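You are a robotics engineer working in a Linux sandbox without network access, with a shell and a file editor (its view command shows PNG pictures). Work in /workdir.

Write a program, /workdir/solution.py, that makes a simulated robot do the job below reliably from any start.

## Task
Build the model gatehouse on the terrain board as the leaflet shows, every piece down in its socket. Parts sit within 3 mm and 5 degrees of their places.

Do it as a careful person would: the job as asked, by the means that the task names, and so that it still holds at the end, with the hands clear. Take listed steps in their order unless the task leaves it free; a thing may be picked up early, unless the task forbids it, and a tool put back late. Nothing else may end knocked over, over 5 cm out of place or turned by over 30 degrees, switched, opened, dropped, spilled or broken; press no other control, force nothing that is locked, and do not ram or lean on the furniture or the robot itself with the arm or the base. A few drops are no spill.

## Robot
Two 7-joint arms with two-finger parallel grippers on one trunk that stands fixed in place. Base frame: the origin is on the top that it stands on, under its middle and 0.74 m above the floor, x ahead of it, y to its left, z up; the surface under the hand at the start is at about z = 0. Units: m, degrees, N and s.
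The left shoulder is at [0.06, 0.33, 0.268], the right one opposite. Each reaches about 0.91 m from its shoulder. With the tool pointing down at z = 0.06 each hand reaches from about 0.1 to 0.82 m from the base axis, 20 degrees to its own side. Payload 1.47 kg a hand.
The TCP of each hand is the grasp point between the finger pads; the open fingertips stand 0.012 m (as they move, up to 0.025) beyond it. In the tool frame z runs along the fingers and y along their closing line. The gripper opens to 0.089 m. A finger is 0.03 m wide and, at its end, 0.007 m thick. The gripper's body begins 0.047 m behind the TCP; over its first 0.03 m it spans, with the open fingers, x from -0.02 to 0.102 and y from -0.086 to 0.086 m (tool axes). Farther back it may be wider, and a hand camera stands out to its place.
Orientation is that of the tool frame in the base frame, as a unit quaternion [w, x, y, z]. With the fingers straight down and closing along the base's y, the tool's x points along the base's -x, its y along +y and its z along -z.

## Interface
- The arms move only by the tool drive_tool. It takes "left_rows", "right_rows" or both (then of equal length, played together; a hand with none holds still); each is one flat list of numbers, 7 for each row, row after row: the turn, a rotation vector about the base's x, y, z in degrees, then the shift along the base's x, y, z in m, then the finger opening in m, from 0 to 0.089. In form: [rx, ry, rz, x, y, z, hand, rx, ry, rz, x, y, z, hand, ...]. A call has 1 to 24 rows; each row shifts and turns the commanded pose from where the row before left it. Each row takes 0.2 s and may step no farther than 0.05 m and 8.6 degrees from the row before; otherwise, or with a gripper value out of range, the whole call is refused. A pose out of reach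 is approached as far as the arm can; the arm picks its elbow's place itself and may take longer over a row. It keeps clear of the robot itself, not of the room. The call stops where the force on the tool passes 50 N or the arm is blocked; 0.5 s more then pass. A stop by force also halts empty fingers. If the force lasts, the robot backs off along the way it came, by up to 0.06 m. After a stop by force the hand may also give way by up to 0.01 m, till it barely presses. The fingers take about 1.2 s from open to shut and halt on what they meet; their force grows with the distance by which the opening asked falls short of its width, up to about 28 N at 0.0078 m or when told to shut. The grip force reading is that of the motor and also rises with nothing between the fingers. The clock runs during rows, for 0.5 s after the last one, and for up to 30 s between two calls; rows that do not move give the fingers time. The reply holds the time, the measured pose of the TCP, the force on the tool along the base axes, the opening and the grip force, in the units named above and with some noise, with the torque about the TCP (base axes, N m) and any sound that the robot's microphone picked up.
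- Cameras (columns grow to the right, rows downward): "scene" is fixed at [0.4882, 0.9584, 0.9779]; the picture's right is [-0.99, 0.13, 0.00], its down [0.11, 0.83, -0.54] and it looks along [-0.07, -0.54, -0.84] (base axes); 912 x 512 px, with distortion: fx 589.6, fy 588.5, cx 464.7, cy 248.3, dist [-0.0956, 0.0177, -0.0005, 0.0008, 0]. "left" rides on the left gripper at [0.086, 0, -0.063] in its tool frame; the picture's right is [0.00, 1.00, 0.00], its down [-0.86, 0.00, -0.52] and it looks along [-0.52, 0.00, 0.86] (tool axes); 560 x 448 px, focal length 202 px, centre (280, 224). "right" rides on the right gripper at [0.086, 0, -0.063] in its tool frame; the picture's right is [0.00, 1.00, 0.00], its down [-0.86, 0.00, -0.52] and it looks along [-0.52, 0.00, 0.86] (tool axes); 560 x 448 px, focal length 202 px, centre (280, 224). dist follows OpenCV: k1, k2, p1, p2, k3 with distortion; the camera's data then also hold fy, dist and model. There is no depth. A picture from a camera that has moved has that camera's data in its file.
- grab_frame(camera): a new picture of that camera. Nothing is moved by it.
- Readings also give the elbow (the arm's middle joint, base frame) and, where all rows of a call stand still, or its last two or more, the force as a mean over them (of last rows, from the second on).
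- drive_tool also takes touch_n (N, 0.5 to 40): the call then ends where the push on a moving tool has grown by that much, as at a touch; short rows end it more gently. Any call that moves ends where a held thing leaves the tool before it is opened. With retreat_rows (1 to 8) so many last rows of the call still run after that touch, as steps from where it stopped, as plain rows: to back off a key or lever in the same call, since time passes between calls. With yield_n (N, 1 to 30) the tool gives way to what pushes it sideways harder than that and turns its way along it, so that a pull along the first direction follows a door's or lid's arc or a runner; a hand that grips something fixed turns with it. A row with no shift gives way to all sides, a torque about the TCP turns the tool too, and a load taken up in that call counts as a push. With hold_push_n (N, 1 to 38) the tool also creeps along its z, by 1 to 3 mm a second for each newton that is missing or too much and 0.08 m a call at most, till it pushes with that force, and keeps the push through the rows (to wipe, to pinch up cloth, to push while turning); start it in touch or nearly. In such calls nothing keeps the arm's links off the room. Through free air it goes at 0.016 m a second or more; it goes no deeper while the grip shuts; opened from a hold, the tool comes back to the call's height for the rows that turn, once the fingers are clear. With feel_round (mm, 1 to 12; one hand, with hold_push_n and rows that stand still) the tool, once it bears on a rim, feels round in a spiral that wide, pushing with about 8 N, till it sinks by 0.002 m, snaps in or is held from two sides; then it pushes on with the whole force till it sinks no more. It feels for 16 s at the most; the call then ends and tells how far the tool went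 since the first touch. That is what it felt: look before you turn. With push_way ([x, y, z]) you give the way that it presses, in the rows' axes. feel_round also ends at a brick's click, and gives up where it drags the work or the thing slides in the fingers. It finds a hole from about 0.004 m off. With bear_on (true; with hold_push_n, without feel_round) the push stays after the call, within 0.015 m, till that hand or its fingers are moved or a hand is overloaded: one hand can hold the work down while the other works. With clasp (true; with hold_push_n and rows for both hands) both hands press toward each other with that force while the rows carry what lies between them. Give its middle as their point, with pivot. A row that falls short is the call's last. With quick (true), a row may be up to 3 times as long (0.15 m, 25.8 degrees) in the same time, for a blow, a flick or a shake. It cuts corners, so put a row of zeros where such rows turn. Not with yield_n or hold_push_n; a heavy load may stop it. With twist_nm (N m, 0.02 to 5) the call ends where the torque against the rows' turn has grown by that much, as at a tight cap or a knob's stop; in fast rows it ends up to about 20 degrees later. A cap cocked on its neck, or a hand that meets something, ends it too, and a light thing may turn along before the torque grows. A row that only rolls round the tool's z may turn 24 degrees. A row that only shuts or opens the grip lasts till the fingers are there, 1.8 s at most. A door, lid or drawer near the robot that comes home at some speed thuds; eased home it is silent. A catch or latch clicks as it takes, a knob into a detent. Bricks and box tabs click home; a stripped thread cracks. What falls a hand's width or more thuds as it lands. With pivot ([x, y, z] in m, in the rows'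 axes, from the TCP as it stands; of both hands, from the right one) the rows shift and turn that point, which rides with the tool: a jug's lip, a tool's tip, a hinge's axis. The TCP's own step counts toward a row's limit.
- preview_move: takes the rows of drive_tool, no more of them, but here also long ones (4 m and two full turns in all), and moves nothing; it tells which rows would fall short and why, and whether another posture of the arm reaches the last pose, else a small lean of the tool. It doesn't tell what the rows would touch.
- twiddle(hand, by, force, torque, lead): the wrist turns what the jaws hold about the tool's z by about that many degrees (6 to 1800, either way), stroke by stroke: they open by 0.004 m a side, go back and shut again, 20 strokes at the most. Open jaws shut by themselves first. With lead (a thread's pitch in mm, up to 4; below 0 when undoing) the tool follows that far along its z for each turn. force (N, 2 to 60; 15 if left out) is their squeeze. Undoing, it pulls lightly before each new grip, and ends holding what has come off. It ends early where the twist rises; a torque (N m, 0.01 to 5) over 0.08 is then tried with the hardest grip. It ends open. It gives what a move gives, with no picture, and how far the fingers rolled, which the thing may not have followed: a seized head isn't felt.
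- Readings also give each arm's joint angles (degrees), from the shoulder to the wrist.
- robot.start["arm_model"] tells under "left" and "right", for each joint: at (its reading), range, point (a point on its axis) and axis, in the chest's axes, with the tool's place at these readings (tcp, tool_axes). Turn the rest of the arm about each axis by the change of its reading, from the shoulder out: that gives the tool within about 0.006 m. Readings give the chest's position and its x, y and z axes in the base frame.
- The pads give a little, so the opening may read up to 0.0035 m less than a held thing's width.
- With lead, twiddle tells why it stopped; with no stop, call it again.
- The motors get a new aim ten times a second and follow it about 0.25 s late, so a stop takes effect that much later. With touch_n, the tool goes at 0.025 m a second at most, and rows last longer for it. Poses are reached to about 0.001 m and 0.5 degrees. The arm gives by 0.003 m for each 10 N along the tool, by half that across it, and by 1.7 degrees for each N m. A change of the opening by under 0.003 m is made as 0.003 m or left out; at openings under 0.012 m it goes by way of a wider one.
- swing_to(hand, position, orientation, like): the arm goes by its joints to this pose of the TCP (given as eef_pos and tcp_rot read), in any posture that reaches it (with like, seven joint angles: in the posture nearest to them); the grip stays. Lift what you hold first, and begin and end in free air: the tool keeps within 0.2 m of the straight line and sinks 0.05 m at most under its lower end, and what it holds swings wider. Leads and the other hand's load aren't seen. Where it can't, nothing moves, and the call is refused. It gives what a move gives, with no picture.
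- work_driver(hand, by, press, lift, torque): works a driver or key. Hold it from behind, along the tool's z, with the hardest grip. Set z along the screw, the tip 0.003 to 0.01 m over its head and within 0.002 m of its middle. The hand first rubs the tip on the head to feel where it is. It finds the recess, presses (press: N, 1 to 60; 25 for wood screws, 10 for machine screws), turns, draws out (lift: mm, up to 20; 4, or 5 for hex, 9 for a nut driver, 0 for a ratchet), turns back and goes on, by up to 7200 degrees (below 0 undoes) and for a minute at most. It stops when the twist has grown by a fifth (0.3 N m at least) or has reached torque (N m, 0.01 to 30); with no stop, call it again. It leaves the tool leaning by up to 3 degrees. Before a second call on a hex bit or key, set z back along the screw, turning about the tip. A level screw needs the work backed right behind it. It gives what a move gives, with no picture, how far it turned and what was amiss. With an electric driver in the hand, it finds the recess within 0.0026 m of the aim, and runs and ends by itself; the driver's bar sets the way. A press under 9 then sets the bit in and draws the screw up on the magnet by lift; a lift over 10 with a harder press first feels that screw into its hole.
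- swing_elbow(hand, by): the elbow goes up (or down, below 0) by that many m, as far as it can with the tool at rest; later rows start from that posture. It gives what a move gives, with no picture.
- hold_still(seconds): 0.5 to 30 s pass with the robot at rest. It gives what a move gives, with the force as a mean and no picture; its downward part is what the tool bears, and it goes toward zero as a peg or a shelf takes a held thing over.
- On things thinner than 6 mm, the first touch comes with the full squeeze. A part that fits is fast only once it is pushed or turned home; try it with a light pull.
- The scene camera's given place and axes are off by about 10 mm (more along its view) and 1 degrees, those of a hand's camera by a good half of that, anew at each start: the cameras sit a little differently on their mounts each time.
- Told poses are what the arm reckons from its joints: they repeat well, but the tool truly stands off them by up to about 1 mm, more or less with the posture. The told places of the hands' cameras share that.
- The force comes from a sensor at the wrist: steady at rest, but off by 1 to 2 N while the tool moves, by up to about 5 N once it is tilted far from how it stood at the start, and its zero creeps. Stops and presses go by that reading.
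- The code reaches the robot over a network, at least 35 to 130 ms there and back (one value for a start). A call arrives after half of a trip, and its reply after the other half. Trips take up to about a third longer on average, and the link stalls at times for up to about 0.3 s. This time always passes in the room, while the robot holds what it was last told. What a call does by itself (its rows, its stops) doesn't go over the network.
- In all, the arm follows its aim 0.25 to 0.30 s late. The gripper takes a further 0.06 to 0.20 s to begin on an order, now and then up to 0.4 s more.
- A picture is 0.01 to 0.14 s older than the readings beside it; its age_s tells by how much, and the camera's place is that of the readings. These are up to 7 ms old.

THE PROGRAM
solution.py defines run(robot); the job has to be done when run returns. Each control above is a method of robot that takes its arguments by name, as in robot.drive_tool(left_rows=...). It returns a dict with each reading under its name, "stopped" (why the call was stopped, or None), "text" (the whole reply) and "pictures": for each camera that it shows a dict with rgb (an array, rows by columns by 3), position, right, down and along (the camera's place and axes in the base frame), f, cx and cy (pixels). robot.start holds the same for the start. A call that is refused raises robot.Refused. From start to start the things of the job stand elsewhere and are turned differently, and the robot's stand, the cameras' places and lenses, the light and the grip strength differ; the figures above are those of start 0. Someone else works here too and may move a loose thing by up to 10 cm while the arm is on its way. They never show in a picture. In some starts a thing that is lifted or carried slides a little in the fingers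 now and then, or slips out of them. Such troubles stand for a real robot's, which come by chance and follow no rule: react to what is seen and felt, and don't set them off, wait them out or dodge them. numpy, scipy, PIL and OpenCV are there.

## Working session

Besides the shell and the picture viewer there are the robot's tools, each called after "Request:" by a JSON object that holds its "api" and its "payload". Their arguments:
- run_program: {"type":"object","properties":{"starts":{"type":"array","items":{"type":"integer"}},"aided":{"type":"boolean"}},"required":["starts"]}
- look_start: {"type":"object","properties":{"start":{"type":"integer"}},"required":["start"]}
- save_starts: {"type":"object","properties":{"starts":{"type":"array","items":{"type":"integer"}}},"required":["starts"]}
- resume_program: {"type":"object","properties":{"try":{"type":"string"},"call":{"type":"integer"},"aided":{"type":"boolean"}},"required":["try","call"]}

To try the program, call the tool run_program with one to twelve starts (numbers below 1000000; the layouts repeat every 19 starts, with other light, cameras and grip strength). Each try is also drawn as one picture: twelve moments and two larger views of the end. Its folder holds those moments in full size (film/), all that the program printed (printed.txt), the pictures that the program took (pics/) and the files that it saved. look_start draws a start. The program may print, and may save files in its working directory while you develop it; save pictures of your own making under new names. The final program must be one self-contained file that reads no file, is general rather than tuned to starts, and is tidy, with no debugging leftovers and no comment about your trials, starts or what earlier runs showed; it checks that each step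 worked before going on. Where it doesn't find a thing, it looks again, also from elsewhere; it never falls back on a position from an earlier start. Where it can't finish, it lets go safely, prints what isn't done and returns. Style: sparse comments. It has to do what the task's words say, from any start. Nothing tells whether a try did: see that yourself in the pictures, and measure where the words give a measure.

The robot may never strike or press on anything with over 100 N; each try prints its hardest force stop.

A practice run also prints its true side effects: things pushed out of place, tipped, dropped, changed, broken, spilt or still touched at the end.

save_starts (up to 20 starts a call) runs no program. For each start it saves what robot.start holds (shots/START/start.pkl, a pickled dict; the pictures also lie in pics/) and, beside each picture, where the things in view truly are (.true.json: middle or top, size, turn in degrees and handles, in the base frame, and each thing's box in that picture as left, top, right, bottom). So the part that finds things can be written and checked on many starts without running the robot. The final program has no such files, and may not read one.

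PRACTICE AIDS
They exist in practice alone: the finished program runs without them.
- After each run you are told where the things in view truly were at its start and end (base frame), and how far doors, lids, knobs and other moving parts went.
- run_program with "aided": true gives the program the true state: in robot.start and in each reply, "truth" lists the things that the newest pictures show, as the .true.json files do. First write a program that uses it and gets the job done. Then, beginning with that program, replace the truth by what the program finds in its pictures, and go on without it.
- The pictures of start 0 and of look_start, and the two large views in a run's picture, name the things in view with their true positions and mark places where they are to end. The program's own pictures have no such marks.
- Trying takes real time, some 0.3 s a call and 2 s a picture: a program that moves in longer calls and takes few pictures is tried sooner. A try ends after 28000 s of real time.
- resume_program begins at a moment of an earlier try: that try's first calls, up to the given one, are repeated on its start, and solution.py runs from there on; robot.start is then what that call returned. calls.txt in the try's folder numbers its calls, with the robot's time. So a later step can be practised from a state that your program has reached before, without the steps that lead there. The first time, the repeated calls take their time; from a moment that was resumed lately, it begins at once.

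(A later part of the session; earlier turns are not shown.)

```bash
cd /workdir && cat src/h_build.py | head -420
```

```text
# ---------------------------------------------------------------- building

HOVER = 0.005
GUIDED = 0.045  # A piece that is this far in a deep slot may be let go; it slides home by itself.
NUDGES = np.array([(0, 0), (0, 0), (0, 0), (1.2, 0), (-1.2, 0), (0, 1), (0, -1), (2.4, 0), (-2.4, 0)]) * MM
AWKWARD = 7
PATIENCE = 30
CIRCLES = (2, 3, 5, 5)


def host_of(n):
    """The step whose piece has the socket for piece n; None for the board."""
    return max((k for k in range(n) if np.allclose(STEPS[k].place[:2, 3], STEPS[n].place[:2, 3])), default=None)


class Builder:
    def __init__(self, robot):
        self.arms = Arms(robot)
        self.table = Table(self.arms)
        self.move, self.goal, self.checked = None, None, True
        self.searches = Counter()

    def due(self):
        return [n for n in range(len(STEPS)) if n not in self.table.placed]

    def seat(self, n):
        """Where piece n belongs, given how the piece that bears it sits."""
        host = host_of(n)
        if host is None:
            return self.table.board.T @ STEPS[n].place
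        return self.table.placed[host].T @ inverse(STEPS[host].place) @ STEPS[n].place

    def plan(self, n, pieces):
        """A move for one of the pieces, if there is any, and whether it leads straight to the socket."""
        table, seat = self.table, Thing(STEPS[n].shape, self.seat(n))
        for play in (LEEWAY, RELEASE):
            ends = [(Station(table, piece, [piece], play), piece.shape is seat.shape and Station(table, seat, [piece], RELEASE))
                    for piece in pieces]
            moves = [(move, True) for source, socket in ends if socket and (move := best_move(source, socket, 4))]
            if all(move.cost > AWKWARD for move, _ in moves):
                moves += [(move, False) for source, socket in ends if (move := detour(source, socket))]
            if moves:
                return min(moves, key=lambda option: option[0].cost)
        return None, False

    def approach(self, *goals, step=0.02, touch=5):
        if self.arms.drive(self.move.hand, *goals, step=step, touch_n=touch):
            raise Trouble('the hand met something')

    def withdraw(self):
        arms, hand, room = self.arms, self.move.hand, self.table.room()
        if arms.loaded_gripper(hand).at(arms.tool(hand)).gap(room) < MARGIN - 0.003:
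            away = backed(arms.tool(hand), 0 if arms.held[hand] else self.move.source.grasps.depths[self.move.take])
            arms.drive(hand, away, raised(away, rise(arms.loaded_gripper(hand).at(away), room)))

    def come_to_piece(self):
        """Brings the fingers up to the piece, with a look on the way. From then on its place is in doubt."""
        arms, table, (_, hand, source, k, _, _) = self.arms, self.table, self.move
        piece, grasp, depth = source.piece, source.grasps.tools[k], source.grasps.depths[k]
        self.goal = source.tools[k]
        arms.grip(hand, source.openings[k])
        table.go(hand, source.reach(hand, k).empty)
        table.check_round(piece, table.picture(hand))
        self.approach(backed(piece.T @ grasp, depth + 0.01))
        table.check_round(piece, table.picture(hand))
        table.lose(piece)
        return backed(piece.T @ grasp, depth), piece.T @ grasp

    def slide(self, piece):
        arms, table = self.arms, self.table
        self.move = drag(table, piece)
        if not self.move:
            table.lose(piece)
            raise Trouble(f'there is no way to take the {piece.shape.name}')
        hand, shift = self.move.hand, pose(self.move.target.piece.middle - piece.middle)
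        before, tool = self.come_to_piece()
        arms.drive(hand, before, tool, raised(tool, -0.006), step=0.003, touch_n=2)
        arms.drive(hand, shift @ arms.tool(hand), step=0.005, hold_push_n=4)
        piece.T, self.checked = shift @ piece.T, False

    def take(self):
        arms, table, (_, hand, source, k, _, leave) = self.arms, self.table, self.move
        piece, grasp, width = source.piece, source.grasps.tools[k], source.grasps.widths[k]
        self.approach(*self.come_to_piece(), step=0.004, touch=4)
        tips = apply(piece.T @ grasp, np.array([(x, 0, tip_reach(width)) for x in (-0.015, 0.015)]))
        if 0 < tips[:, 2].min() - apply(piece.T, piece.shape.corners)[:, 2].min() < 3.5 * MM and arms.tool(hand)[2, 2] < -0.9:
            # A flat piece is only caught if the fingertips close right along the ground.
            arms.drive(hand, raised(arms.tool(hand), -0.01), step=0.001, touch_n=2)
            arms.drive(hand, backed(arms.tool(hand), tip_reach(width) - tip_reach(arms.opening(hand))))
        arms.grip(hand, 0)
        if abs(arms.opening(hand) - width) > 0.002:
            arms.grip(hand, source.openings[k])
            raise Trouble(f'the fingers did not close on the {piece.shape.name} as they should')
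        table.lost.remove(piece)
        miss = inverse(arms.tool(hand)) @ piece.T @ grasp
        miss = pose(miss[:3, 3] * [1, 0, 1], rot(1, turn_between(np.eye(4), miss)[1]))
        arms.held[hand], arms.grasped = Thing(piece.shape, miss @ inverse(source.grasps.tools[leave])), width
        self.withdraw()

    def see_held(self, view):
        """Where the view shows the held piece. It can have slid down, or turned, between the pads."""
        held, tool, others = self.arms.held[self.move.hand], view.tool, self.table.things()
        sideways = unit(np.cross(tool[:3, 1], UP))
        pads = pose(apply(tool, 0.01 * UP), np.column_stack([sideways, tool[:3, 1], np.cross(sideways, tool[:3, 1])]))
        kept = tool @ held.T
        pitched = pads @ pose(R=rot(1, np.arange(-24, 25, 3) * DEG)) @ inverse(pads) @ kept
        fits = [Thing(held.shape, kept)]
        for starts, aside in (([kept], 0), (pitched, 0), (pitched, np.arange(-12, 13, 1.5))):
            slides = grid(aside * MM, np.arange(-30, 10) * MM).reshape(-1, 3) @ pads[:3, [0, 2, 1]].T
            fits.append(Thing(held.shape, search(held.shape, starts, slides, [view], others)[0][1]))
        for fit, (pitch, aside) in zip(fits, ((0.6, 0.2), (0.6, 0.1), (2, 0.1), (2, 1))):
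            fit.T = align([fit], [view], others, pads, (0.3, pitch, 0.5, aside, 1, 1.5), (3, 2, 1.5)) @ fit.T
        worth = [merit(fit, [view], others) - doubt for fit, doubt in zip(fits, (0, 0.04, 0.13, 0.2))]
        best = np.argmax(worth) if max(worth) > 0.35 else 0
        if best:
            held.T = inverse(tool) @ fits[best].T
        return fits[best]

    def aim(self, n):
        """The tool's pose with the held piece in its socket, as a picture from here has it."""
        table, view = self.table, self.table.picture(self.move.hand)
        held = self.see_held(view)
        rim = raised(self.seat(n), STEPS[n].depth)[:3, 3]
        seat = table.see_model(view, rim, [held])
        if host := table.placed.get(host_of(n)):
            seen = Thing(host.shape, seat @ host.T)
            seat = align([seen], [view], table.things([host]) + [held], pose(rim), (0, 0, 1, 1, 1, 0.5), (3, 2, 1.5)) @ seat
        seat = raised(level(raised(seat @ self.seat(n), STEPS[n].depth)), -STEPS[n].depth)
        return seat @ inverse(held.T) @ view.tool

    def hover(self, goal, height, short):
        """Brings the tool to a height over a goal, provided that it has room down to short of that goal."""
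        arms, hand = self.arms, self.move.hand
        if gripper(arms.opening(hand)).at(raised(goal, short)).gap(self.table.room(unseen_height=-TOUCHING)) < 0.5 * MM:
            raise Trouble(f'the {arms.held[hand].shape.name} sits badly in the fingers')
        tool, above = arms.tool(hand), raised(goal, height)
        if (above - tool)[2, 3] > 0:
            arms.drive(hand, raised(tool, (above - tool)[2, 3]))
        elif arms.drive(hand, raised(above, (tool - above)[2, 3]), above, touch_n=4):
            arms.drive(hand, raised(arms.tool(hand), 0.01))

    def insert(self, n):
        arms, hand, depth = self.arms, self.move.hand, STEPS[n].depth
        seated, home = self.aim(n), min(depth / 2, 0.0035) + max(depth - GUIDED, 0)
        for along, across in NUDGES:
            for _ in range(3):
                self.hover(seated, depth + HOVER, max(depth - GUIDED, MM))
                seated = self.aim(n)
                if np.less(apart(arms.tool(hand), raised(seated, depth + HOVER)), (3 * MM, 3 * DEG)).all():
                    break
            goal = pose(along * np.cross(seated[:3, 1], UP) + across * seated[:3, 1]) @ seated
            above = raised(goal, max((arms.tool(hand) - goal)[2, 3] - 2 * MM, depth + 2 * MM))
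            touched = arms.drive(hand, above, raised(goal, -2 * MM), step=0.0015, touch_n=3)
            seated = self.aim(n)
            if touched and host_of(n) is None and home < (arms.tool(hand) - seated)[2, 3] < depth + 1.5 * MM:
                arms.feel_round(hand)
                seated = self.aim(n)
            short = (arms.tool(hand) - seated)[2, 3]
            if short < home:
                return
            if touched and abs(short - depth) < 0.007:
                lower = short - np.clip(short, depth - 2 * MM, depth + 0.3 * MM)
                self.take_rim_height(lower)
                seated = raised(seated, lower)
        raise Trouble(f'the {STEPS[n].shape.name} does not go into its socket')

    def take_rim_height(self, lower):
        """A piece that meets the rim early hangs lower, and so farther along the camera's ray, than it seemed."""
        held, tool = self.arms.held[self.move.hand], self.arms.tool(self.move.hand)
        ray = (held.T[:3, 3] - CAMERA) * [1, 0, 1]
        held.T = pose(ray * lower / max(-tool[2, :3] @ ray, 0.5 * length(ray))) @ held.T

    def release(self):
        arms, hand = self.arms, self.move.hand
        arms.held[hand] = None
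        arms.grip(hand, min(arms.opening(hand) + RELEASE, WIDE_OPEN))
        self.withdraw()

    def place(self, n):
        table, (_, hand, _, _, socket, k) = self.table, self.move
        self.goal = socket.tools[k]
        table.go(hand, socket.reach(hand, k).laden)
        self.insert(n)
        piece = table.placed[n] = Thing(STEPS[n].shape, self.seat(n))
        self.release()
        self.checked = self.seated(n, piece, [table.tied(table.picture(hand), piece.middle)]) and bool(self.due())

    def set_down(self, station, k):
        arms, table, hand = self.arms, self.table, self.move.hand
        piece = Thing(station.piece.shape, station.tools[k] @ inverse(station.grasps.tools[self.move.leave]))
        self.goal = station.tools[k]
        table.go(hand, station.reach(hand, k).laden)
        goal = piece.T @ inverse(self.see_held(table.picture(hand)).T) @ arms.tool(hand)
        self.hover(goal, 0.025, 0.004)
        goal = piece.T @ inverse(self.see_held(table.picture(hand)).T) @ arms.tool(hand)
        arms.drive(hand, raised(goal, 0.012), raised(goal, -0.008), step=0.002, touch_n=3)
        table.loose.append(piece)
        self.release()
        table.check_round(piece, table.picture(hand))

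    def put_aside(self):
        _, hand, source, take, _, leave = self.move
        count = len(source.tools)
        alike = np.arange(leave, leave + count, count // len(source.piece.shape.turns)) % count
        options = ((station, k) for station in free_stations(self.table, source.piece) for k in alike
                   if station.costs[k] < 2 + station.slant[k] and station.reach(hand, k))
        self.set_down(*next(options, (source, take)))

    def seated(self, n, piece, views):
        """Whether the views show the piece down in socket n rather than on its rim or askew."""
        others, rim = self.table.things([piece]), min(STEPS[n].depth, 0.008)
        down = settle(piece, views, others, (0, 0, 1.2, 0.7, 0.7, 0), (3, 2, 1.5))
        starts = [raised(piece.T, rim)] + [raised(piece.T, rim / 2) @ pose(R=rot(axis, angle * DEG))
                                           for axis in (0, 1) for angle in (-9, 9)]
        fits = [settle(Thing(piece.shape, T), views, others, (3, 3, 3, 2, 2, 1.5)) for T in starts]
        rivals = [merit(fit, views, others) - 0.04 for fit in fits if np.greater(fit.off(down.T), (2.5 * MM, 4 * DEG)).any()]
        floor = 0.3 if piece.shape is CHEST else 0.42  # The chest's bands only show when they glint.
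        if merit(down, views, others) < max([floor, *rivals]):
            return False
        piece.T = down.T
        return True

    def inspect(self):
        """Looks the model over; what is no longer in its place counts as lost."""
        table, views = self.table, []
        doubted, shown = sorted(table.placed), {n: [] for n in table.placed}
        for attempt in range(7 if table.placed else 1):
            point = table.placed[doubted[attempt % len(doubted)]].middle if attempt > 2 else table.board.middle + 0.05 * UP
            if view := table.look(point, 0.26, earlier=views):
                views.append(table.tied(view, point))
                for n in doubted:
                    shown[n] += [view] * int(share_seen(view, table.placed[n], table.things([table.placed[n]])) > 0.25)
                doubted = [n for n in doubted if len(shown[n]) < 2 or not self.seated(n, table.placed[n], shown[n])]
                if not doubted:
                    break
        if not views:
            raise Trouble('the model cannot be looked at')
        for n in reversed(doubted):
            if shown[n] and n not in map(host_of, table.placed) and not self.seated(n, table.placed[n], shown[n]):
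                table.lost.append(table.placed.pop(n))
        self.checked = True

    def open_sockets(self, shape):
        return [n for n in self.due() if STEPS[n].shape is shape and host_of(n) not in self.due()]

    def in_slot(self, n):
        """The piece, if it has dropped into its deep slot. That only shows at a slant to its face."""
        table, piece = self.table, Thing(STEPS[n].shape, self.seat(n))
        middle, face = piece.middle, piece.T[:3, 1]
        views = [table.tied(view, middle) for side in (-1, 1) if (view := table.look(middle, 0.22, way=unit(side * face - UP)))
                 and abs(unit(middle - view.T[:3, 3]) @ face) > 0.35]
        piece.T = self.seat(n)
        return piece if views and self.seated(n, piece, views) else None

    def recover(self, lost):
        """Looks for a lost thing, farther afield each time. It may have ended up in its socket."""
        table, sockets, thing = self.table, self.open_sockets(lost.shape), None
        if self.searches[lost] == len(CIRCLES):
            raise Stuck(f'a {lost.shape.name} was not found')
        radii = RADII[:CIRCLES[self.searches[lost]]]
        self.searches[lost] += 1
        hints = [self.seat(n) for n in sockets]
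        if lost.shape is PORTCULLIS:
            thing = sockets and lost.off(hints[0])[0] < 0.2 and self.in_slot(sockets[0])
            hints += [block.T @ IN_BLOCK for block in table.loose if block.shape is BLOCK]
        if thing := thing or table.seek(lost, [T for T in hints if lost.off(T)[0] > 0.01], radii):
            table.regain(lost, thing)
            for n in sockets:
                if np.less(thing.off(self.seat(n)), (2.5 * MM, 4 * DEG)).all():
                    table.loose.remove(thing)
                    table.placed[n] = Thing(thing.shape, self.seat(n))

    def fetch(self, n):
        """Takes a piece to socket n, unless something that lies on the board has to be cleared away first."""
        table, shape = self.table, STEPS[n].shape
        over_board = Solid.boxes(BOARD.lo.min(0) + 0.01 * UP, BOARD.hi.max(0) + 0.2 * UP).at(table.board.T)
        pieces = sorted((thing for thing in table.loose if thing.bounds.gap(over_board) < 0), key=lambda thing: thing.middle[2])[-1:]
        if pieces:
            self.searches.clear()
        pieces = pieces or [thing for thing in table.loose if thing.shape is shape]
        if not pieces:
            if all(thing.shape is not shape for thing in table.lost):
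                table.lost.append(Thing(shape, self.seat(n)))
            return self.recover(next(thing for thing in table.lost if thing.shape is shape))
        self.move, straight = self.plan(n, pieces)
        if not self.move:
            return self.slide(pieces[0])
        self.take()
        if straight:
            self.place(n)
        else:
            self.set_down(self.move.target, self.move.leave)

    def get_clear(self):
        arms, hand = self.arms, self.table.active
        if self.move and hand == self.move.hand:
            self.withdraw()
            if arms.held[hand]:
                self.put_aside()
            if arms.asked[hand] == 0:
                arms.grip(hand, arms.grasped)
        self.move = self.goal = None

    def build(self):
        table, tries = self.table, Counter()
        table.survey()
        while self.due() or not self.checked:
            tries[len(table.placed)] += 1
            if tries[len(table.placed)] > PATIENCE:
                raise Stuck('too many attempts came to nothing')
            try:
                self.get_clear()
                lost = min(table.lost, key=lambda thing: self.searches[thing], default=None)
                if lost and self.searches[lost] < 1 + self.checked:
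                    self.recover(lost)
                elif not self.checked:
                    self.inspect()
                else:
                    self.fetch(self.due()[0])
            except Trouble as trouble:
                print(f'Trouble: {trouble}.')
                self.checked = False
                if isinstance(trouble, Dropped):
                    table.lost.append(trouble.piece)
                elif self.goal is not None:
                    table.bad_tools.append(self.goal)

    def finish(self):
        """Leaves nothing in the hands and gets them away from the model."""
        arms, hand = self.arms, self.table.active
        with suppress(Trouble, Stuck):
            self.get_clear()
        with suppress(Trouble, Stuck):
            if hand and arms.held[hand]:
                arms.drive(hand, raised(arms.tool(hand), -arms.tool(hand)[2, 3]), step=0.004, touch_n=3)
                self.release()
        with suppress(Stuck):
            for _ in range(3):
                with suppress(Trouble):
                    self.table.make_way()


def run(robot):
    builder = Builder(robot)
    try:
        builder.build()
    except (Trouble, Stuck) as reason:
        print(f'Giving up: {reason}.')
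    builder.finish()
    if builder.due():
        print('Not in place:', ', '.join(STEPS[n].shape.name for n in builder.due()) + '.')
    else:
        print('All pieces are in their sockets.' if builder.checked else 'All pieces are set, but the last check failed.')
```

```bash
cd /workdir && cat src/h_build.py | tail -n +421
```

```text
(no output)
```

```bash
cd /workdir && cat src/f_survey.py | head -300
```

```text
# ---------------------------------------------------------------- finding things

AIM = unit(np.array([-0.28, 0, 0.96]))
CELL = 0.01
TABLE = grid(np.arange(-0.8, 1.4, CELL), np.arange(-1.3, 1.3, CELL))
LEAFLET_HEIGHT, LOOSE_HEIGHT = 0.275, 0.09
DOUBTFUL, SURE, LIKELIER = 0.45, 0.58, 0.05
RADII = (0.05, 0.14, 0.25, 0.45, 0.8)
REST_PLACES = [(0.3, 0, 0.17), (0.3, 0, 0.07), (0.3, 0, 0.3), (0.37, 0, 0.1)]  # From the shoulder, the best first.


def layer(height):
    """The table and all up to that height over it, with room left for the shoulders."""
    boxes = box(4, 4, -0.5, min(height, 0.15), None)
    if height > 0.15:
        boxes += pierced(box(4, 4, 0, height, None), [(0.34, 0.34, *SHOULDER[hand][:2]) for hand in HANDS])
    return Solid.boxes(*(np.array([b[k:k + 3] for b in boxes]) for k in (0, 3)))


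def find_board(views):
    cells = TABLE + BOARD_TOP * MM * UP
    green = ndimage.uniform_filter(on_plane(views, cells, lambda view: view.like('green'), reach=2)[0], 23)
    for cell in peaks(green, 25, 0.08, 3):
        for view in best_views(views, cells[cell], count=3):
            T = search(BOARD, spun(np.eye(4), TABLE[cell], step=4 * DEG), patch(0.056, 0.007), [view])[0][1]
            board = settle(Thing(BOARD, T), [view], (), (0.7, 0.7, 4, 8, 8, 8))
            if min(evidence(board, [view])) > 0.45:
                return Thing(BOARD, raised(level(board.T), -board.T[2, 3]))


def find_leaflet(views, board):
    """It stands somewhere behind the board and faces it."""
    starts = [board.T @ pose((x, 0.36, 0), rot(2, yaw * DEG)) @ LEAFLET_LEAN
              for x in (-0.15, 0, 0.15) for yaw in range(-30, 31, 3)]
    points = apply(board.T @ pose((0, 0.36, 0)) @ LEAFLET_LEAN, LEAFLET.inner * [1.4, 1, 1])
    views = sorted(views, key=lambda view: -view.shows(points).mean())[:4]
    T = search(LEAFLET, starts, patch(0.09, 0.009), views)[0][1]
    leaflet = settle(Thing(LEAFLET, T), views, (), (0, 0, 4, 10, 10, 0), (8, 5, 3, 2))
    return leaflet if evidence(leaflet, views)[1] > 0.45 else None


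def find_top(views, things):
    """The table's top: the rectangle that holds the most wood, as a pose and its half sides."""
    wood, weight = on_plane(views, TABLE, lambda view: view.like('wood'), things, reach=1.5)
    worth = np.where(weight > 0, np.where(wood > 0.7, 1, -0.6), -0.05)
    steps = np.arange(-1.5, 1.5, CELL)
    middle, best = TABLE[worth > 0].mean(0), (-np.inf,)
    for T in pose(middle, rot(2, np.arange(90) * DEG)):
        cells = (apply(T, grid(steps, steps)) - TABLE[0, 0]) / CELL
        turned = ndimage.map_coordinates(worth, (cells[..., 0], cells[..., 1]), order=0, cval=-1)
        spans = [(len(steps) // 2 - 30, len(steps) // 2 + 30)] * 2
        for axis in (0, 1) * 2:
            run = np.r_[0, np.moveaxis(turned, axis, 0)[:, slice(*spans[1 - axis])].sum(1).cumsum()]
            end = np.argmax(run - np.minimum.accumulate(run))
            spans[axis] = np.argmin(run[:end + 1]), end
        if run[end] - run[spans[1][0]] > best[0]:
            ends = steps[0] + (np.array(spans) - 0.5) * CELL
            best = run[end] - run[spans[1][0]], T @ pose((*ends.mean(1), 0)), np.ptp(ends, axis=1) / 2
    return best[1:]


def sighting(view, board):
    """The view, some points of the board and the pixels at which they show."""
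    if view.shows(apply(board.T, BOARD.inner)).mean() < 0.5 or length(view.T[:3, 3] - board.middle) > 0.55:
        return None
    starts = [board.T]
    if view.camera.slack > MM:
        starts = [raised(board.T, z * MM) @ pose(R=rot(2, a * DEG)) for a in (-3, 0, 3) for z in (-14, -7, 0, 7, 14)]
        starts = [T for _, T in search(BOARD, starts, patch(0.04, 0.004), [view])[:3]]
    fits = [settle(Thing(BOARD, T), [view], (), (2, 2, 3, 10, 10, 10), (8, 5, 3, 2, 1.5, 1.5)) for T in starts]
    seen = max(fits, key=lambda fit: evidence(fit, [view])[0])
    if evidence(seen, [view])[0] > 0.68:
        points = visible_edges(view, seen, limit=150)[0]
        return view, apply(inverse(seen.T), points), view.project(points)


def calibrate(sightings, board):
    """Finds how each hand camera sits on its mount, and the board with it."""
    cameras = list(dict.fromkeys(view.camera for view, *_ in sightings))
    spread = np.r_[np.array([0.1, 0.1, 5, 20, 20, 1]), np.tile([1, 1, 1, 8, 8, 8], len(cameras))]
    spread *= np.tile([DEG] * 3 + [MM] * 3, len(cameras) + 1)

    def misfit(x):
        T, *fixes = map(twist, (x * spread).reshape(-1, 6))
        for camera, fix in zip(cameras, fixes):
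            camera.fix = fix
        return np.hstack([x] + [(view.project(apply(board.T @ T, p)) - uv).ravel() / 2 for view, p, uv in sightings])

    x = least_squares(misfit, np.zeros(len(spread)), loss='soft_l1').x
    misfit(x)
    for camera in cameras:
        camera.slack = MM
    return Thing(BOARD, board.T @ twist((x * spread)[:6]))


def merit(thing, views, others):
    edge, colour = evidence(thing, views, others)
    return edge * np.sqrt(colour)


def heat_map(views, ground, cells, measure, heights, things):
    heat = np.zeros(cells.shape)
    heat[cells] = on_plane(views, ground[cells] + np.outer(heights, UP)[:, None], measure, things, reach=0.6)[0].mean(0)
    return heat


def guesses(shape, rests, views, ground, cells, things, count):
    """Where on these cells of the ground a thing of this shape may rest, each with its merit."""
    height = 2 * min(apply(rest, shape.middle)[2] for rest in rests)
    heat = heat_map(views, ground, cells, lambda view: view.clutter * LIKENESS[shape.body_colours].max(0)[view.codes],
                    np.multiply([0.2, 0.5, 0.8], height), things)
    offsets = patch(max(0.024, 0.5 * shape.size[:2].max()), 0.003)
    for cell in peaks(ndimage.gaussian_filter(heat, shape.size[:2].min() / CELL / 4), 5, 0.12, count):
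        near = best_views(views, ground[cell] + height / 2 * UP, things, 3)
        for rest in rests if near else ():
            starts = spun(rest, ground[cell], 2 * np.pi / (len(shape.turns) if abs(rest[2, 2]) > 0.99 else 1))
            for _, T in search(shape, starts, offsets, near)[:2]:
                fit = settle(Thing(shape, T), near, things)
                yield merit(fit, near, things), fit


def tumbled(guess, views, things):
    """Poses near a guess, at any height and slant, each with its merit."""
    shape, middle, random = guess.shape, pose(guess.shape.middle), np.random.default_rng(0)
    starts = pose(guess.middle, Rotation.random(2000 // len(shape.turns), random).as_matrix()) @ inverse(middle)
    found = search(shape, starts, cube(0.016, 0.008), views)
    for keep, angle, step in ((40, 7 * DEG, 0.004), (15, 3 * DEG, 0.002)):
        wobbles = middle @ pose(R=Rotation.from_rotvec(random.normal(0, angle, (12, 3))).as_matrix()) @ inverse(middle)
        found = search(shape, np.vstack([T @ wobbles for _, T in found[:keep]]), cube(2 * step, step), views)
    for _, T in search(shape, [guess.T], cube(0.012, 0.002), views) + found[:30:3]:
        fit = settle(settle(Thing(shape, T), views, things, (8, 8, 8, 5, 5, 5)), views, things, (4, 4, 4, 3, 3, 3))
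        worth = merit(fit, views, things)
        yield worth, fit
        if flat := laid_down(fit):
            flat = settle(flat, views, things)
            yield max(merit(flat, views, things), worth * (fit.middle[2] < flat.middle[2])) + LIKELIER, flat


def right_way_round(thing, views, things):
    """Turned over in its place, a thing can look much alike; gives the pose that fits best."""
    shape, middle = thing.shape, pose(thing.shape.middle)
    starts = thing.T @ middle @ pose(R=[np.eye(3), *(rot(axis, np.pi) for axis in range(3))]) @ inverse(middle)
    fits = [settle(Thing(shape, T), views, things) for _, T in search(shape, starts, patch(0.015, 0.0015), views)]
    return max([thing, *(fit for fit in fits if can_rest(fit, things))], key=lambda fit: merit(fit, views, things))


def laid_down(thing):
    """The thing flat on the table or on the board, if it nearly lies so."""
    shape, pivot = thing.shape, pose(thing.middle)
    up = max((thing.T[:3, :3] @ (rest @ turn)[2, :3] for rest in shape.rests for turn in shape.turns), key=lambda up: up[2])
    T = pivot @ pose(R=Rotation.align_vectors([UP], [up])[0].as_matrix()) @ inverse(pivot) @ thing.T
    sink = min(apply(T, shape.corners)[:, 2].min() - [0, BOARD_TOP * MM], key=abs)
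    if up[2] > np.cos(6 * DEG) and abs(sink) < 3.5 * MM:
        return Thing(shape, raised(T, -sink))


def clearance(thing, others):
    near = [other.shape.solid.at(other.T) for other in others if thing.bounds.gap(other.bounds) < 0.01]
    return thing.shape.solid.at(thing.T).gap(Solid.join(near))[0] if near else 0.01


def overlaps(thing, others):
    return clearance(thing, others) < -4 * MM


def can_rest(thing, others):
    """Whether it touches the table or another thing without reaching into them."""
    return abs(min(apply(thing.T, thing.shape.corners)[:, 2].min(), clearance(thing, others))) < 3.5 * MM


def beside(things, distance):
    """The cells of the table that lie within a distance of the things."""
    near = np.zeros(TABLE.shape[:2], bool)
    for thing in things:
        near |= outside(apply(inverse(thing.T), TABLE + thing.middle[2] * UP) - thing.shape.middle, thing.shape.size / 2) < distance
    return near


def sort_out(wanted, views, cells, things):
    """The upright things of the wanted shapes that the views show."""
    wanted, found = list(wanted), []
    for floor in (0.55, 0.45, 0.4):
        options = [guess for shape in dict.fromkeys(wanted) for guess in guesses(
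            shape, shape.rests[:1], views, TABLE, cells & ~beside(found, 0.008), things + found, 3 + 2 * wanted.count(shape))]
        for worth, thing in sorted(options, key=lambda guess: -guess[0]):
            if worth > floor and thing.shape in wanted and not overlaps(thing, things + found):
                wanted.remove(thing.shape)
                found.append(thing)
    return found


class Table:
    """What is known of the table, and the looks that find it out."""

    def __init__(self, arms):
        self.arms, self.active, self.rests = arms, None, {}
        self.views = [arms.view(hand, arms.robot.start['pictures'].get(hand)) for hand in HANDS]
        self.board = self.leaflet = self.top = self.half_sides = None
        self.loose, self.lost, self.placed, self.walls, self.unknown, self.bad_tools = [], [], {}, [], [], []
        self.unseen_height = 0

    def things(self, but=()):
        return [t for t in (self.board, self.leaflet, *self.placed.values(), *self.loose) if t and t not in but]

    def room(self, but=(), unseen_height=None):
        """All but the arms. What has not just been seen may stand anywhere, up to some height."""
        solids = [layer(self.unseen_height if unseen_height is None else unseen_height), MAST, *self.walls, *self.unknown]
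        solids += [thing.bounds for thing in self.things(but)]
        return Solid.join(solids + [LEAFLET_STAND.at(self.leaflet.T)] if self.leaflet else solids)

    def hides(self, point, eyes, but=(), skip=0.008):
        """For each eye, whether a thing stands between it and the point."""
        ways = unit(eyes - point)[:, None] * np.arange(skip, 0.14, 0.008)[:, None]
        return Solid(pose(point + ways), 0.0).gap(Solid.join([thing.bounds for thing in self.things(but)]), 0.002) < 0

    def other_arm(self, hand):
        """The other arm once it has made way, with the berth that the robot gives it."""
        other = OTHER[hand]
        body = self.arms.body(other, self.rests.get(other) if self.active == other else None)
        return body.grown(np.where(body.frames[0, :, 2, 3] > 0.24, OTHER_BERTH, OWN_BERTH))

    def world(self, hand):
        return self.room() + self.other_arm(hand)

    def find_walls(self, doubt):
        """Shuts off all beyond the top, except at the front where one would sit, and the shelf's height at the back."""
        self.top, self.half_sides = find_top(self.views, [self.leaflet] if self.leaflet else [])
        self.walls = []
        for k in range(4):
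            side = self.top @ pose(R=rot(2, k * np.pi / 2))
            shoulders = apply(inverse(side), np.array(list(SHOULDER.values())))[:, 0].max() + 0.148
            edge = side @ pose((max(self.half_sides[k % 2] - doubt, shoulders), 0, 0))
            backward = side[:3, 0] @ self.board.T[:3, 1] if self.board else 0
            if backward > -0.7:
                self.walls.append(Solid.boxes((0, -3, -2), (1, 3, 2)).at(edge))
            if backward > 0.7:
                self.walls.append(Solid.boxes((-1.5, -3, 0), (1.5, 3, 1)).at(edge @ pose((0, 0, 0.66), rot(1, 25 * DEG))))

    def choose_rests(self):
        """For each arm a posture in which it is out of the other one's way."""
        turns = pose(R=rot(2, np.arange(-165, 166, 15) * DEG))
        places = np.vstack([turns @ pose(place, rot(2, np.pi) @ TOOL_DOWN) for place in REST_PLACES])
        rank = np.arange(len(places)) // len(turns)
        for hand in HANDS:
            tools = pose(SHOULDER[hand]) @ places
            q, spots = np.array([min(postures(hand, T), key=strain) for T in tools]), tools[:, :3, 3] * [1, 1, 0]
            world = self.room() + STANDS[OTHER[hand]]
            away = np.minimum(length(spots - self.board.middle), length(spots - SHOULDER[OTHER[hand]] * [1, 1, 0]) - 0.25)
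            worth = np.minimum(away, 0.55) - 0.06 * np.abs(q[:, 0]) - 0.025 * rank + 40 * self.arms.gaps(hand, q, world)
            for self.rests[hand] in q[np.argsort(-worth)]:
                with suppress(Trouble):
                    self.arms.route(hand, self.rests[hand], world)
                    break

    def inset(self, points):
        """How far within the top's edge the points lie."""
        return -outside(apply(inverse(self.top), points)[..., :2], self.half_sides)

    def route(self, hand, q):
        """A clear way to a posture. What the hand holds stays over the table if it can."""
        arms, world = self.arms, self.world(hand)
        if arms.held[hand]:
            ends = self.inset(link_frames(hand, np.array([arms.joints(hand), q]))[-1][:, :3, 3])
            with suppress(Trouble):
                return arms.route(hand, q, world, lambda points: self.inset(points) > min(*ends, 0.13) - 0.01)
        return arms.route(hand, q, world)

    def make_way(self):
        hand = self.active
        if hand in self.rests:
            self.arms.go(hand, self.route(hand, self.rests[hand]))
        self.active = None

    def go(self, hand, q):
        if self.active != hand:
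            self.make_way()
            self.active = hand
        self.arms.go(hand, self.route(hand, q))

    def look(self, point, distance, hands=HANDS, earlier=(), way=-UP):
        """A view of the point, about along a way but unlike the earlier views; None if no hand gets there."""
        yaws, tilts = (a.ravel() for a in np.meshgrid(np.arange(0, 360, 30) * DEG, np.arange(-30, 61, 15) * DEG))
        R = rot(2, yaws) @ rot(1, tilts) @ TOOL_DOWN
        tools = pose(point - R @ (CAMERA + AIM * distance), R)
        cost = 2 * np.arccos(R @ AIM @ way) ** 2 + 0.5 * tilts ** 2
        if self.placed:
            cost += 1.5 * self.hides(point, point - R @ AIM, skip=0.045)
        for view in earlier:
            cost += 2 * np.exp(-(length(R @ AIM - unit(point - view.T[:3, 3])) / 0.3) ** 2)
            cost += 0.7 * np.maximum(R[:, :, 1] @ view.T[:3, 0], 0) ** 2
        sight = Solid.rod(CAMERA + AIM * 0.04, CAMERA + AIM * max(distance - 0.14, 0.05), 0.015).at(tools)
        options = []
        for hand in hands:
            world = self.world(hand)
            clear = (gripper(self.arms.opening(hand)).at(tools).gap(world) > MARGIN) & (sight.gap(world + STANDS[hand]) > 0)
            found = [np.zeros((0, 8))]
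            for k in np.flatnonzero(clear):
                q = postures(hand, tools[k])
                total = cost[k] + strain(q) + 0.5 * length((q - self.arms.joints(hand)) * LEVERS) + 0.7 * (hand != self.active)
                found.append(np.column_stack([total, q])[np.argsort(total)[:6:2]])
```

```bash
cd /workdir && cat src/f_survey.py | tail -n +301; cat src/e_motion.py
```

```text
            found = np.vstack(found)
            options += [(row[0], hand, row[1:]) for row in found[self.arms.gaps(hand, found[:, 1:], world) > MARGIN]]
        for _, hand, q in sorted(options, key=lambda option: option[0])[:12:3]:
            try:
                self.go(hand, q)
            except Trouble:
                continue
            return self.picture(hand)

    def picture(self, hand):
        self.arms.pause()
        return self.arms.view(hand)

    def look_round(self, hand):
        arms = self.arms
        arms.drive(hand, raised(arms.tool(hand), max(0.37 - arms.tool(hand)[2, 3], 0.01)), step=0.03)
        q = arms.joints(hand)
        for turn in np.array([120, 0, -120]) * np.copysign(DEG, q[6]):
            try:
                arms.go(hand, self.route(hand, np.r_[q[:6], turn]))
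                self.views.append(self.picture(hand))
            except Trouble:
                continue

    def take_bearings(self):
        for hand in HANDS:
            self.look_round(hand)
        self.unseen_height = LEAFLET_HEIGHT
        spots = list(grid(np.arange(0.3, 0.7, 0.3), np.arange(-0.6, 0.7, 0.3)).reshape(-1, 3))
        while True:
            self.board = self.board or find_board(self.views)
            self.leaflet = self.board and find_leaflet(self.views, self.board)
            self.find_walls(0.015)
            if self.leaflet or not spots:
                break
            self.views += filter(None, [self.look(spots.pop(), 0.45)])
        if not self.leaflet:
            raise Stuck('the board and its leaflet were not found')
        self.unseen_height = LOOSE_HEIGHT
        self.choose_rests()

    def sight_board(self, hand):
        sightings, earlier = [], []
        for distance in (0.26, 0.22, 0.26, 0.22, 0.3, 0.3):
            view = len(sightings) < 4 and self.look(self.board.middle, distance, [hand], earlier)
            if view:
                earlier.append(view)
                sightings += filter(None, [sighting(view, self.board)])
        self.views += earlier
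        return sightings

    def cover(self, wanted, hands, views):
        """Adds views until the wanted cells are seen twice from near by."""
        cells, wanted, new = TABLE + 0.025 * UP, wanted.copy(), list(views)
        times = np.zeros(wanted.shape)
        while True:
            for view in new:
                near = length(cells - view.T[:3, 3]) < 0.43
                times[near] += view.shows(cells[near], [self.leaflet, *self.placed.values()])
            lack = wanted * np.maximum(2 - times, 0)
            urge = ndimage.gaussian_filter(lack, 7) * ndimage.binary_opening(lack, np.ones((3, 3)))
            if not urge.any():
                return views
            point = TABLE[np.unravel_index(urge.argmax(), urge.shape)]
            wanted &= length(TABLE - point) > 0.06
            new = list(filter(None, [self.look(point, 0.28, hands, best_views(views, point, count=2))]))
            views += new

    def open_top(self, inset):
        """The cells of the table's top on which something loose can stand."""
        cells = self.inset(TABLE) > inset
        fixed = Solid.join([MAST, *STANDS.values(), self.board.bounds, self.leaflet.bounds, LEAFLET_STAND.at(self.leaflet.T)])
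        cells[cells] = Solid(pose(TABLE[cells] + 0.02 * UP)[:, None], 0.0).gap(fixed, inset + MM) > inset
        return cells

    def survey(self):
        self.take_bearings()
        sightings, self.active = [], HANDS[1]
        for hand in HANDS:
            sightings += self.sight_board(hand)
            self.board = calibrate(sightings, self.board)
            self.find_walls(0.005)
            own = length(TABLE - SHOULDER[hand]) <= length(TABLE - SHOULDER[OTHER[hand]])
            self.cover(own & self.open_top(0.025) & (length(TABLE - self.board.middle) < 0.48), [hand], self.views)
        self.board = calibrate(list(filter(None, (sighting(view, self.board) for view in self.views))), self.board)
        self.leaflet = find_leaflet(self.views, self.board) or self.leaflet
        self.find_walls(0.005)
        self.take_stock()
        self.views.clear()

    def take_stock(self):
        cells = self.open_top(0.015) & (length(TABLE - self.board.middle) < 0.6)
        missing = [step.shape for step in STEPS if step.shape is not PORTCULLIS] + [BLOCK]
        for _ in range(3):
            found = sort_out(missing, self.views, cells & ~beside(self.loose, 0.008), self.things())
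            self.loose += found
            for thing in found:
                if self.confirm(thing):
                    missing.remove(thing.shape)
                else:
                    self.loose.remove(thing)
            self.note_unknown()
            if not missing:
                break
            for solid in sorted(self.unknown, key=lambda solid: length(solid.frames[0, 0, :3, 3] - self.board.middle))[:3]:
                point = solid.frames[0, 0, :3, 3]
                self.views += filter(None, [self.look(point, 0.22, earlier=best_views(self.views, point, count=2))])
        for block in [thing for thing in self.loose if thing.shape is BLOCK]:
            self.loose.append(Thing(PORTCULLIS, block.T @ IN_BLOCK))
        self.note_unknown()

    def confirm(self, thing):
        """Looks closer at a thing unless the views leave no doubt."""
        others = self.things([thing])
        near = best_views(self.views, thing.middle, others, 3)
        if len(near) > 1 and length(near[1].T[:3, 3] - thing.middle) < 0.45 and merit(thing, near, others) > 0.53:
            return True
        view = self.look(thing.middle, 0.2, earlier=near[:1])
        self.views += filter(None, [view])
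        return not view or self.sees(thing, view)

    def note_unknown(self):
        """Marks what else stands on the table."""
        cells = self.open_top(0.05) & ~beside(self.loose, 0.02)
        heat = heat_map(self.views, TABLE, cells, lambda view: view.clutter, [0.005, 0.02], self.things())
        labels, count = ndimage.label(ndimage.binary_opening(heat > 0.7, np.ones((3, 3))))
        self.unknown = []
        for k in range(count):
            middle, sides, angle = cv2.minAreaRect(TABLE[labels == k + 1][:, :2].astype(np.float32))
            self.unknown.append(Solid(pose((*middle, 0.025), rot(2, angle * DEG))[None], np.r_[np.add(sides, 0.02), 0.05] / 2))

    def sees(self, thing, view, floor=0.45):
        """Whether the view shows the thing about where it was; if so, its place is brought up to date."""
        others, pivot = self.things([thing]), pose(thing.middle)
        starts = pivot @ pose(R=rot(2, np.arange(-8, 9, 4) * DEG)) @ inverse(pivot) @ thing.T
        fits = [settle(Thing(thing.shape, T), [view], others)
                for T in (thing.T, search(thing.shape, starts, patch(0.009, 0.0015), [view])[0][1])]
        worth = [merit(fit, [view], others) for fit in fits]
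        best = int(worth[1] > worth[0] + 0.04)
        if worth[best] > floor:
            thing.T = fits[best].T
        return worth[best] > floor

    def lose(self, thing):
        self.loose.remove(thing)
        self.lost.append(thing)

    def recheck(self, view, but=()):
        """The loose things that should show in the view and do not; they count as lost."""
        near = [thing for thing in self.loose if thing not in but and length(thing.middle - view.T[:3, 3]) < 0.3
                and share_seen(view, thing, self.things([thing])) > 0.8]
        gone = [thing for thing in near if not self.sees(thing, view, 0.3)]
        for thing in gone:
            self.lose(thing)
        return gone

    def check_round(self, piece, view):
        """Makes sure that the piece and its neighbours are still where they were."""
        gone = self.recheck(view, [piece])
        if not self.sees(piece, view, 0.4):
            self.lose(piece)
            gone.append(piece)
        if gone:
            raise Trouble(f'the {gone[-1].shape.name} is not where it was')

    def see_model(self, view, point, others=()):
        """Brings the model's place up to date and gives what remains of its offset in this view."""
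        model, pivot = [self.board, *self.placed.values()], pose(point)
        motion = align(model, [view], [*self.loose, *others], pivot, (0.4, 0.4, 2, 4, 4, 1.5), (8, 5, 3, 2, 1.5))
        seen = motion @ pivot
        flat = raised(level(seen), point[2] - seen[2, 3]) @ inverse(pivot)
        moved = evidence(Thing(BOARD, motion @ self.board.T), [view], [*self.things([self.board]), *others])[0] < 0.38
        if moved:
            flat = (find_board([view]) or self.board).T @ inverse(self.board.T)
        for thing in model:
            thing.T = flat @ thing.T
        if moved:
            raise Trouble('the board is not where it was')
        return motion @ inverse(flat)

    def tied(self, view, point):
        """The view, shifted so that it shows the model exactly at its known place."""
        view.told = inverse(self.see_model(view, point)) @ view.told
        return view

    def ground(self):
        return TABLE + beside([self.board], 0)[..., None] * BOARD_TOP * MM * UP

    def study(self, guess, views):
        """Looks at a guess from near by; gives the thing as it really lies, if it is there, and its merit."""
        shape, looks, near = guess.shape, [], []
        for _ in range(5):
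            if len(near) < 3 and (view := self.look(guess.middle, 0.21, earlier=looks)):
                looks.append(view)
                self.recheck(view)
                near += [view] * int(share_seen(view, guess, self.things()) > 0.5)
        things = self.things()
        near += best_views(views, guess.middle, things, 3 - len(near))
        views += looks
        if len(near) < 2:
            return 0, None
        cells = length(TABLE - guess.middle * [1, 1, 0]) < 0.05
        options = [(worth + LIKELIER, thing) for worth, thing in guesses(shape, shape.rests, near, self.ground(), cells, things, 1)
                   if can_rest(thing, things)]
        if max((worth for worth, _ in options), default=0) < 0.78:
            options += [(worth, thing) for worth, thing in tumbled(guess, near, things) if can_rest(thing, things)]
        worth, thing = max(options, key=lambda option: option[0], default=(0, None))
        return worth, thing and right_way_round(thing, near, things)

    def seek(self, lost, hints, radii):
        """Looks for a thing in widening circles round its last place, however it lies. A doubtful find is the last resort."""
        shape, distance, ground = lost.shape, length(TABLE - lost.middle * [1, 1, 0]), self.ground()
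        top = (self.open_top(0) | beside([self.board], 0.01)) & ~beside(self.placed.values(), -0.005)
        views, hints, best = [], [lost, *(Thing(shape, T) for T in hints)], (DOUBTFUL, None)
        for radius in radii:
            known = len(views)
            for view in self.cover(top & (distance < radius) & ~beside(self.loose, -0.005), HANDS, views)[known:]:
                self.recheck(view)
            things = self.things([self.board])
            cells = top & (distance < radius + 0.12) & ~beside(self.loose, -0.005)
            options = [option for option in guesses(shape, shape.rests, views, ground, cells, things, 6)
                       if not overlaps(option[1], things)]
            for hint in hints:
                if near := best_views(views, hint.middle, things, 3):
                    options += [option for option in tumbled(hint, near, things) if can_rest(option[1], self.things())]
            options = [(worth - self.doubt(guess, lost), guess) for worth, guess in options]
            for _ in range(2):
                worth, guess = max(options, key=lambda option: option[0], default=(0, None))
                if worth < 0.25:
                    break
                worth, thing = self.study(guess, views)
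                best = max(best, (worth - self.doubt(guess, lost), thing), key=lambda option: option[0])
                if best[0] > SURE:
                    return best[1]
                options = [option for option in options if length(option[1].middle - guess.middle) > 0.03]
                hints = [hint for hint in hints if length(hint.middle - guess.middle) > 0.03]
                top &= length(TABLE - guess.middle * [1, 1, 0]) > 0.02
        return best[1] if radii == RADII else None

    def doubt(self, find, lost):
        """A find has to fit all the better if it is far off, or where something else stood all along."""
        return 0.1 * (length((find.middle - lost.middle)[:2]) > 0.25) + 0.1 * bool(self.unknown_at(find.middle))

    def unknown_at(self, point):
        return [solid for solid in self.unknown if solid.gap(Solid(pose([point]), 0.0)) < 0]

    def regain(self, lost, thing):
        self.unknown = [solid for solid in self.unknown if solid not in self.unknown_at(thing.middle)]
        self.lost.remove(lost)
        self.loose.append(thing)
# ---------------------------------------------------------------- moving

MARGIN = 0.016
LEVERS = np.array([0.6, 0.6, 0.4, 0.55, 0.3, 0.3, 0.13])
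FOLDED = np.radians([[-20, 0, 115, 0, 85], [10, 0, 95, 0, 75]])


class Refusal(Trouble):
    """The robot would not make a move."""


class Dropped(Trouble):
    def __init__(self, piece):
        super().__init__(f'the {piece.shape.name} slipped out of the fingers')
        self.piece = piece


class Arms:
    """Moves the two arms, one at a time, and knows what they hold."""

    def __init__(self, robot):
        self.robot, self.state = robot, robot.start
        self.cameras = {hand: Camera() for hand in HANDS}
        self.asked = dict.fromkeys(HANDS, WIDE_OPEN)
        self.held = dict.fromkeys(HANDS)
        self.grasped, self.knocks = 0.0, 0
        self.aimed = {hand: self.tool(hand) for hand in HANDS}
        self.trails = {hand: [self.joints(hand)] for hand in HANDS}
        self.random = np.random.default_rng(0)

    def tool(self, hand):
        return pose(self.state[hand + '_eef_pos'], Rotation.from_quat(np.roll(self.state[hand + '_tcp_rot'], -1)).as_matrix())

    def joints(self, hand):
        return np.radians(self.state[hand + '_joint angles']) * JOINT_SIGN[hand]

    def opening(self, hand):
        return np.array(self.state[hand + '_grip_width'])

    def force(self, hand):
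        return np.array(self.state[hand + '_contact_force'])

    def loaded_gripper(self, hand):
        solid = gripper(self.opening(hand))
        return solid + self.held[hand].bounds if self.held[hand] else solid

    def body(self, hand, q=None):
        frames = link_frames(hand, self.joints(hand) if q is None else q)
        return Solid.join([STANDS[hand], *link_solids(hand, frames), self.loaded_gripper(hand).at(frames[-1])])

    def view(self, hand, picture=None):
        picture = picture or self.robot.grab_frame(camera=hand)['pictures'][hand]
        camera, own = self.cameras[hand], PALM + fingers(self.opening(hand))
        robot = Solid.join([MAST, self.body(OTHER[hand]), STANDS[hand], *link_solids(hand, link_frames(hand, self.joints(hand))[:2])])
        return View(picture, camera, self.tool(hand), own.grown(camera.slack), robot)

    def call(self, control, **arguments):
        try:
            self.state = getattr(self.robot, control)(**arguments)
        except self.robot.Refused as refusal:
            raise Refusal(f'the robot refused a move ({refusal})') from None
        stopped = self.state['stopped'] or ''
        for hand, held in self.held.items():
            if held and ('left the tool' in stopped or self.opening(hand) < 0.4 * self.grasped):
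                self.held[hand] = None
                raise Dropped(Thing(held.shape, self.tool(hand) @ held.T))
        if 'force' in stopped and 'touch_n' not in arguments:
            self.knocks += 1
            if self.knocks > 3:
                raise Stuck('the arm keeps meeting something')
        return stopped

    def pause(self):
        self.call('hold_still', seconds=0.5)

    def grip(self, hand, opening):
        self.asked[hand] = float(opening)
        self.call('drive_tool', **{hand + '_rows': [0.0] * 6 + [self.asked[hand]]})

    def feel_round(self, hand):
        self.call('drive_tool', **{hand + '_rows': [0.0] * 7}, hold_push_n=6, feel_round=3, push_way=[0, 0, -1])
        self.aimed[hand] = self.tool(hand)

    def lead(self, hand, goals, step, options):
        start = self.aimed[hand]
        if np.greater(apart(start, self.tool(hand)), (2 * MM, 1.5 * DEG)).any():
            start = self.tool(hand)
        rows = []
        for here, goal in zip((start, *goals), goals):
            turn, shift = np.degrees(turn_between(here, goal)), goal[:3, 3] - here[:3, 3]
            count = int(max(length(shift) / step, length(turn) / 5)) + 1
            rows += [[*map(float, turn / count), *map(float, shift / count), self.asked[hand]]] * count
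        for k in range(0, len(rows), 24):
            if stopped := self.call('drive_tool', **{hand + '_rows': sum(rows[k:k + 24], [])}, **options):
                break
        self.aimed[hand] = self.tool(hand) if stopped else between(goals[-1], self.tool(hand), 0.3)
        return stopped

    def drive(self, hand, *goals, step=0.02, **options):
        """Leads the tool straight from goal to goal and tells what stopped it, if anything."""
        stopped = self.lead(hand, goals, step, options)
        tool = self.tool(hand)
        if not stopped and apart(tool, goals[-1])[0] > 0.01:
            # The robot halts near its own shoulder, but gets by a little farther out.
            out = pose(4 * MM * outward(hand, tool))
            stopped = self.lead(hand, (out @ tool, out @ between(tool, goals[-1], 0.5), goals[-1]), step, options)
        return stopped

    def gaps(self, hand, q, world):
        frames = link_frames(hand, q)
        tool = self.loaded_gripper(hand).at(frames[-1])
        return np.minimum(arm_gap(hand, frames, tool, world) - 0.004, tool.gap(world))

    def route(self, hand, goal, world, allowed=np.isfinite):
        """Postures between which the joints can go straight to the goal, with the tool at allowed points."""
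        ends = np.array([self.joints(hand), goal])
        tools, end_gaps = link_frames(hand, ends)[-1], self.gaps(hand, ends, world)

        def clear(a, b):
            q = np.linspace(a, b, int(np.abs(b - a) @ LEVERS / 0.02) + 2)
            eased = end_gaps - MM + 0.05 * np.abs(q[:, None] - ends) @ LEVERS
            return allowed(link_frames(hand, q)[-1][:, :3, 3]).all() and all(
                (self.gaps(hand, q[k::4], world) >= np.minimum(eased[k::4].min(1), MARGIN)).all()
                for k in (2, 0, 1, 3) if k < len(q))

        if clear(*ends):
            return ends[1:]
        nodes = []
        for way in (UP, UP + outward(hand, tools) / 2):
            q = ends
            for height in (0.03, 0.06, 0.1, 0.16, 0.24):
                q, _ = follow(hand, q, pose(height * way) @ tools)
                nodes += list(q)
        nodes += [np.r_[a, folded, b] for a in ends[:, 0] for b in ends[:, 6] for folded in FOLDED]
        nodes += self.trails[hand][-12:]
        pairs, share = self.random.choice(nodes, (2, 90)), self.random.random((90, 1))
        nodes = np.vstack([nodes, pairs[0] * share + pairs[1] * (1 - share) + self.random.normal(0, 0.3, (90, 7))])
        nodes = np.vstack([ends, nodes[within_limits(nodes) & (self.gaps(hand, nodes, world) > MARGIN)]])
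        cost = length((nodes[:, None] - nodes) * LEVERS) + 0.05
        checked = set()
        for _ in range(600):
            before, path = dijkstra(cost, indices=1, return_predecessors=True)[1], [0]
            if before[0] < 0:
                break
            while path[-1] != 1:
                path.append(before[path[-1]])
            for i, j in zip(path, path[1:]):
                if (i, j) not in checked and not clear(nodes[i], nodes[j]):
                    cost[i, j] = cost[j, i] = 0
                    break
                checked.add((i, j))
            else:
                return nodes[path[1:]]
        raise Trouble('there is no clear way')

    def swing(self, hand, start, goal):
        tools = link_frames(hand, np.linspace(start, goal, 9))[-1]
        way = tools[:, :3, 3]
        bowed = length(way - np.linspace(way[0], way[-1], 9)).max() > 0.08 or way[:, 2].min() < way[[0, -1], 2].min() - 0.02
        stride = np.abs(goal - start).max()
        if not bowed and stride < 120 * DEG:
            with suppress(Refusal):
                stopped = self.call('swing_to', hand=hand, position=way[-1].tolist(),
                                    orientation=np.roll(Rotation.from_matrix(tools[-1, :3, :3]).as_quat(), 1).tolist(),
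                                    like=(np.degrees(goal) * JOINT_SIGN[hand]).tolist())
                self.aimed[hand] = between(tools[-1], self.tool(hand), 0.3)
                off = np.subtract(link_frames(hand, goal), link_frames(hand, self.joints(hand)))[:, :3, 3]
                if stopped or length(off).max() > 0.04:
                    raise Trouble('the arm did not get where it should')
                return
        if stride > 15 * DEG:
            self.swing(hand, start, (start + goal) / 2)
            self.swing(hand, (start + goal) / 2, goal)
        elif self.drive(hand, *tools[2::2]) or apart(self.tool(hand), tools[-1])[0] > 0.04:
            raise Trouble('the hand did not get where it should')

    def go(self, hand, route):
        for q in route:
            self.swing(hand, self.joints(hand), q)
            self.trails[hand].append(q)
```

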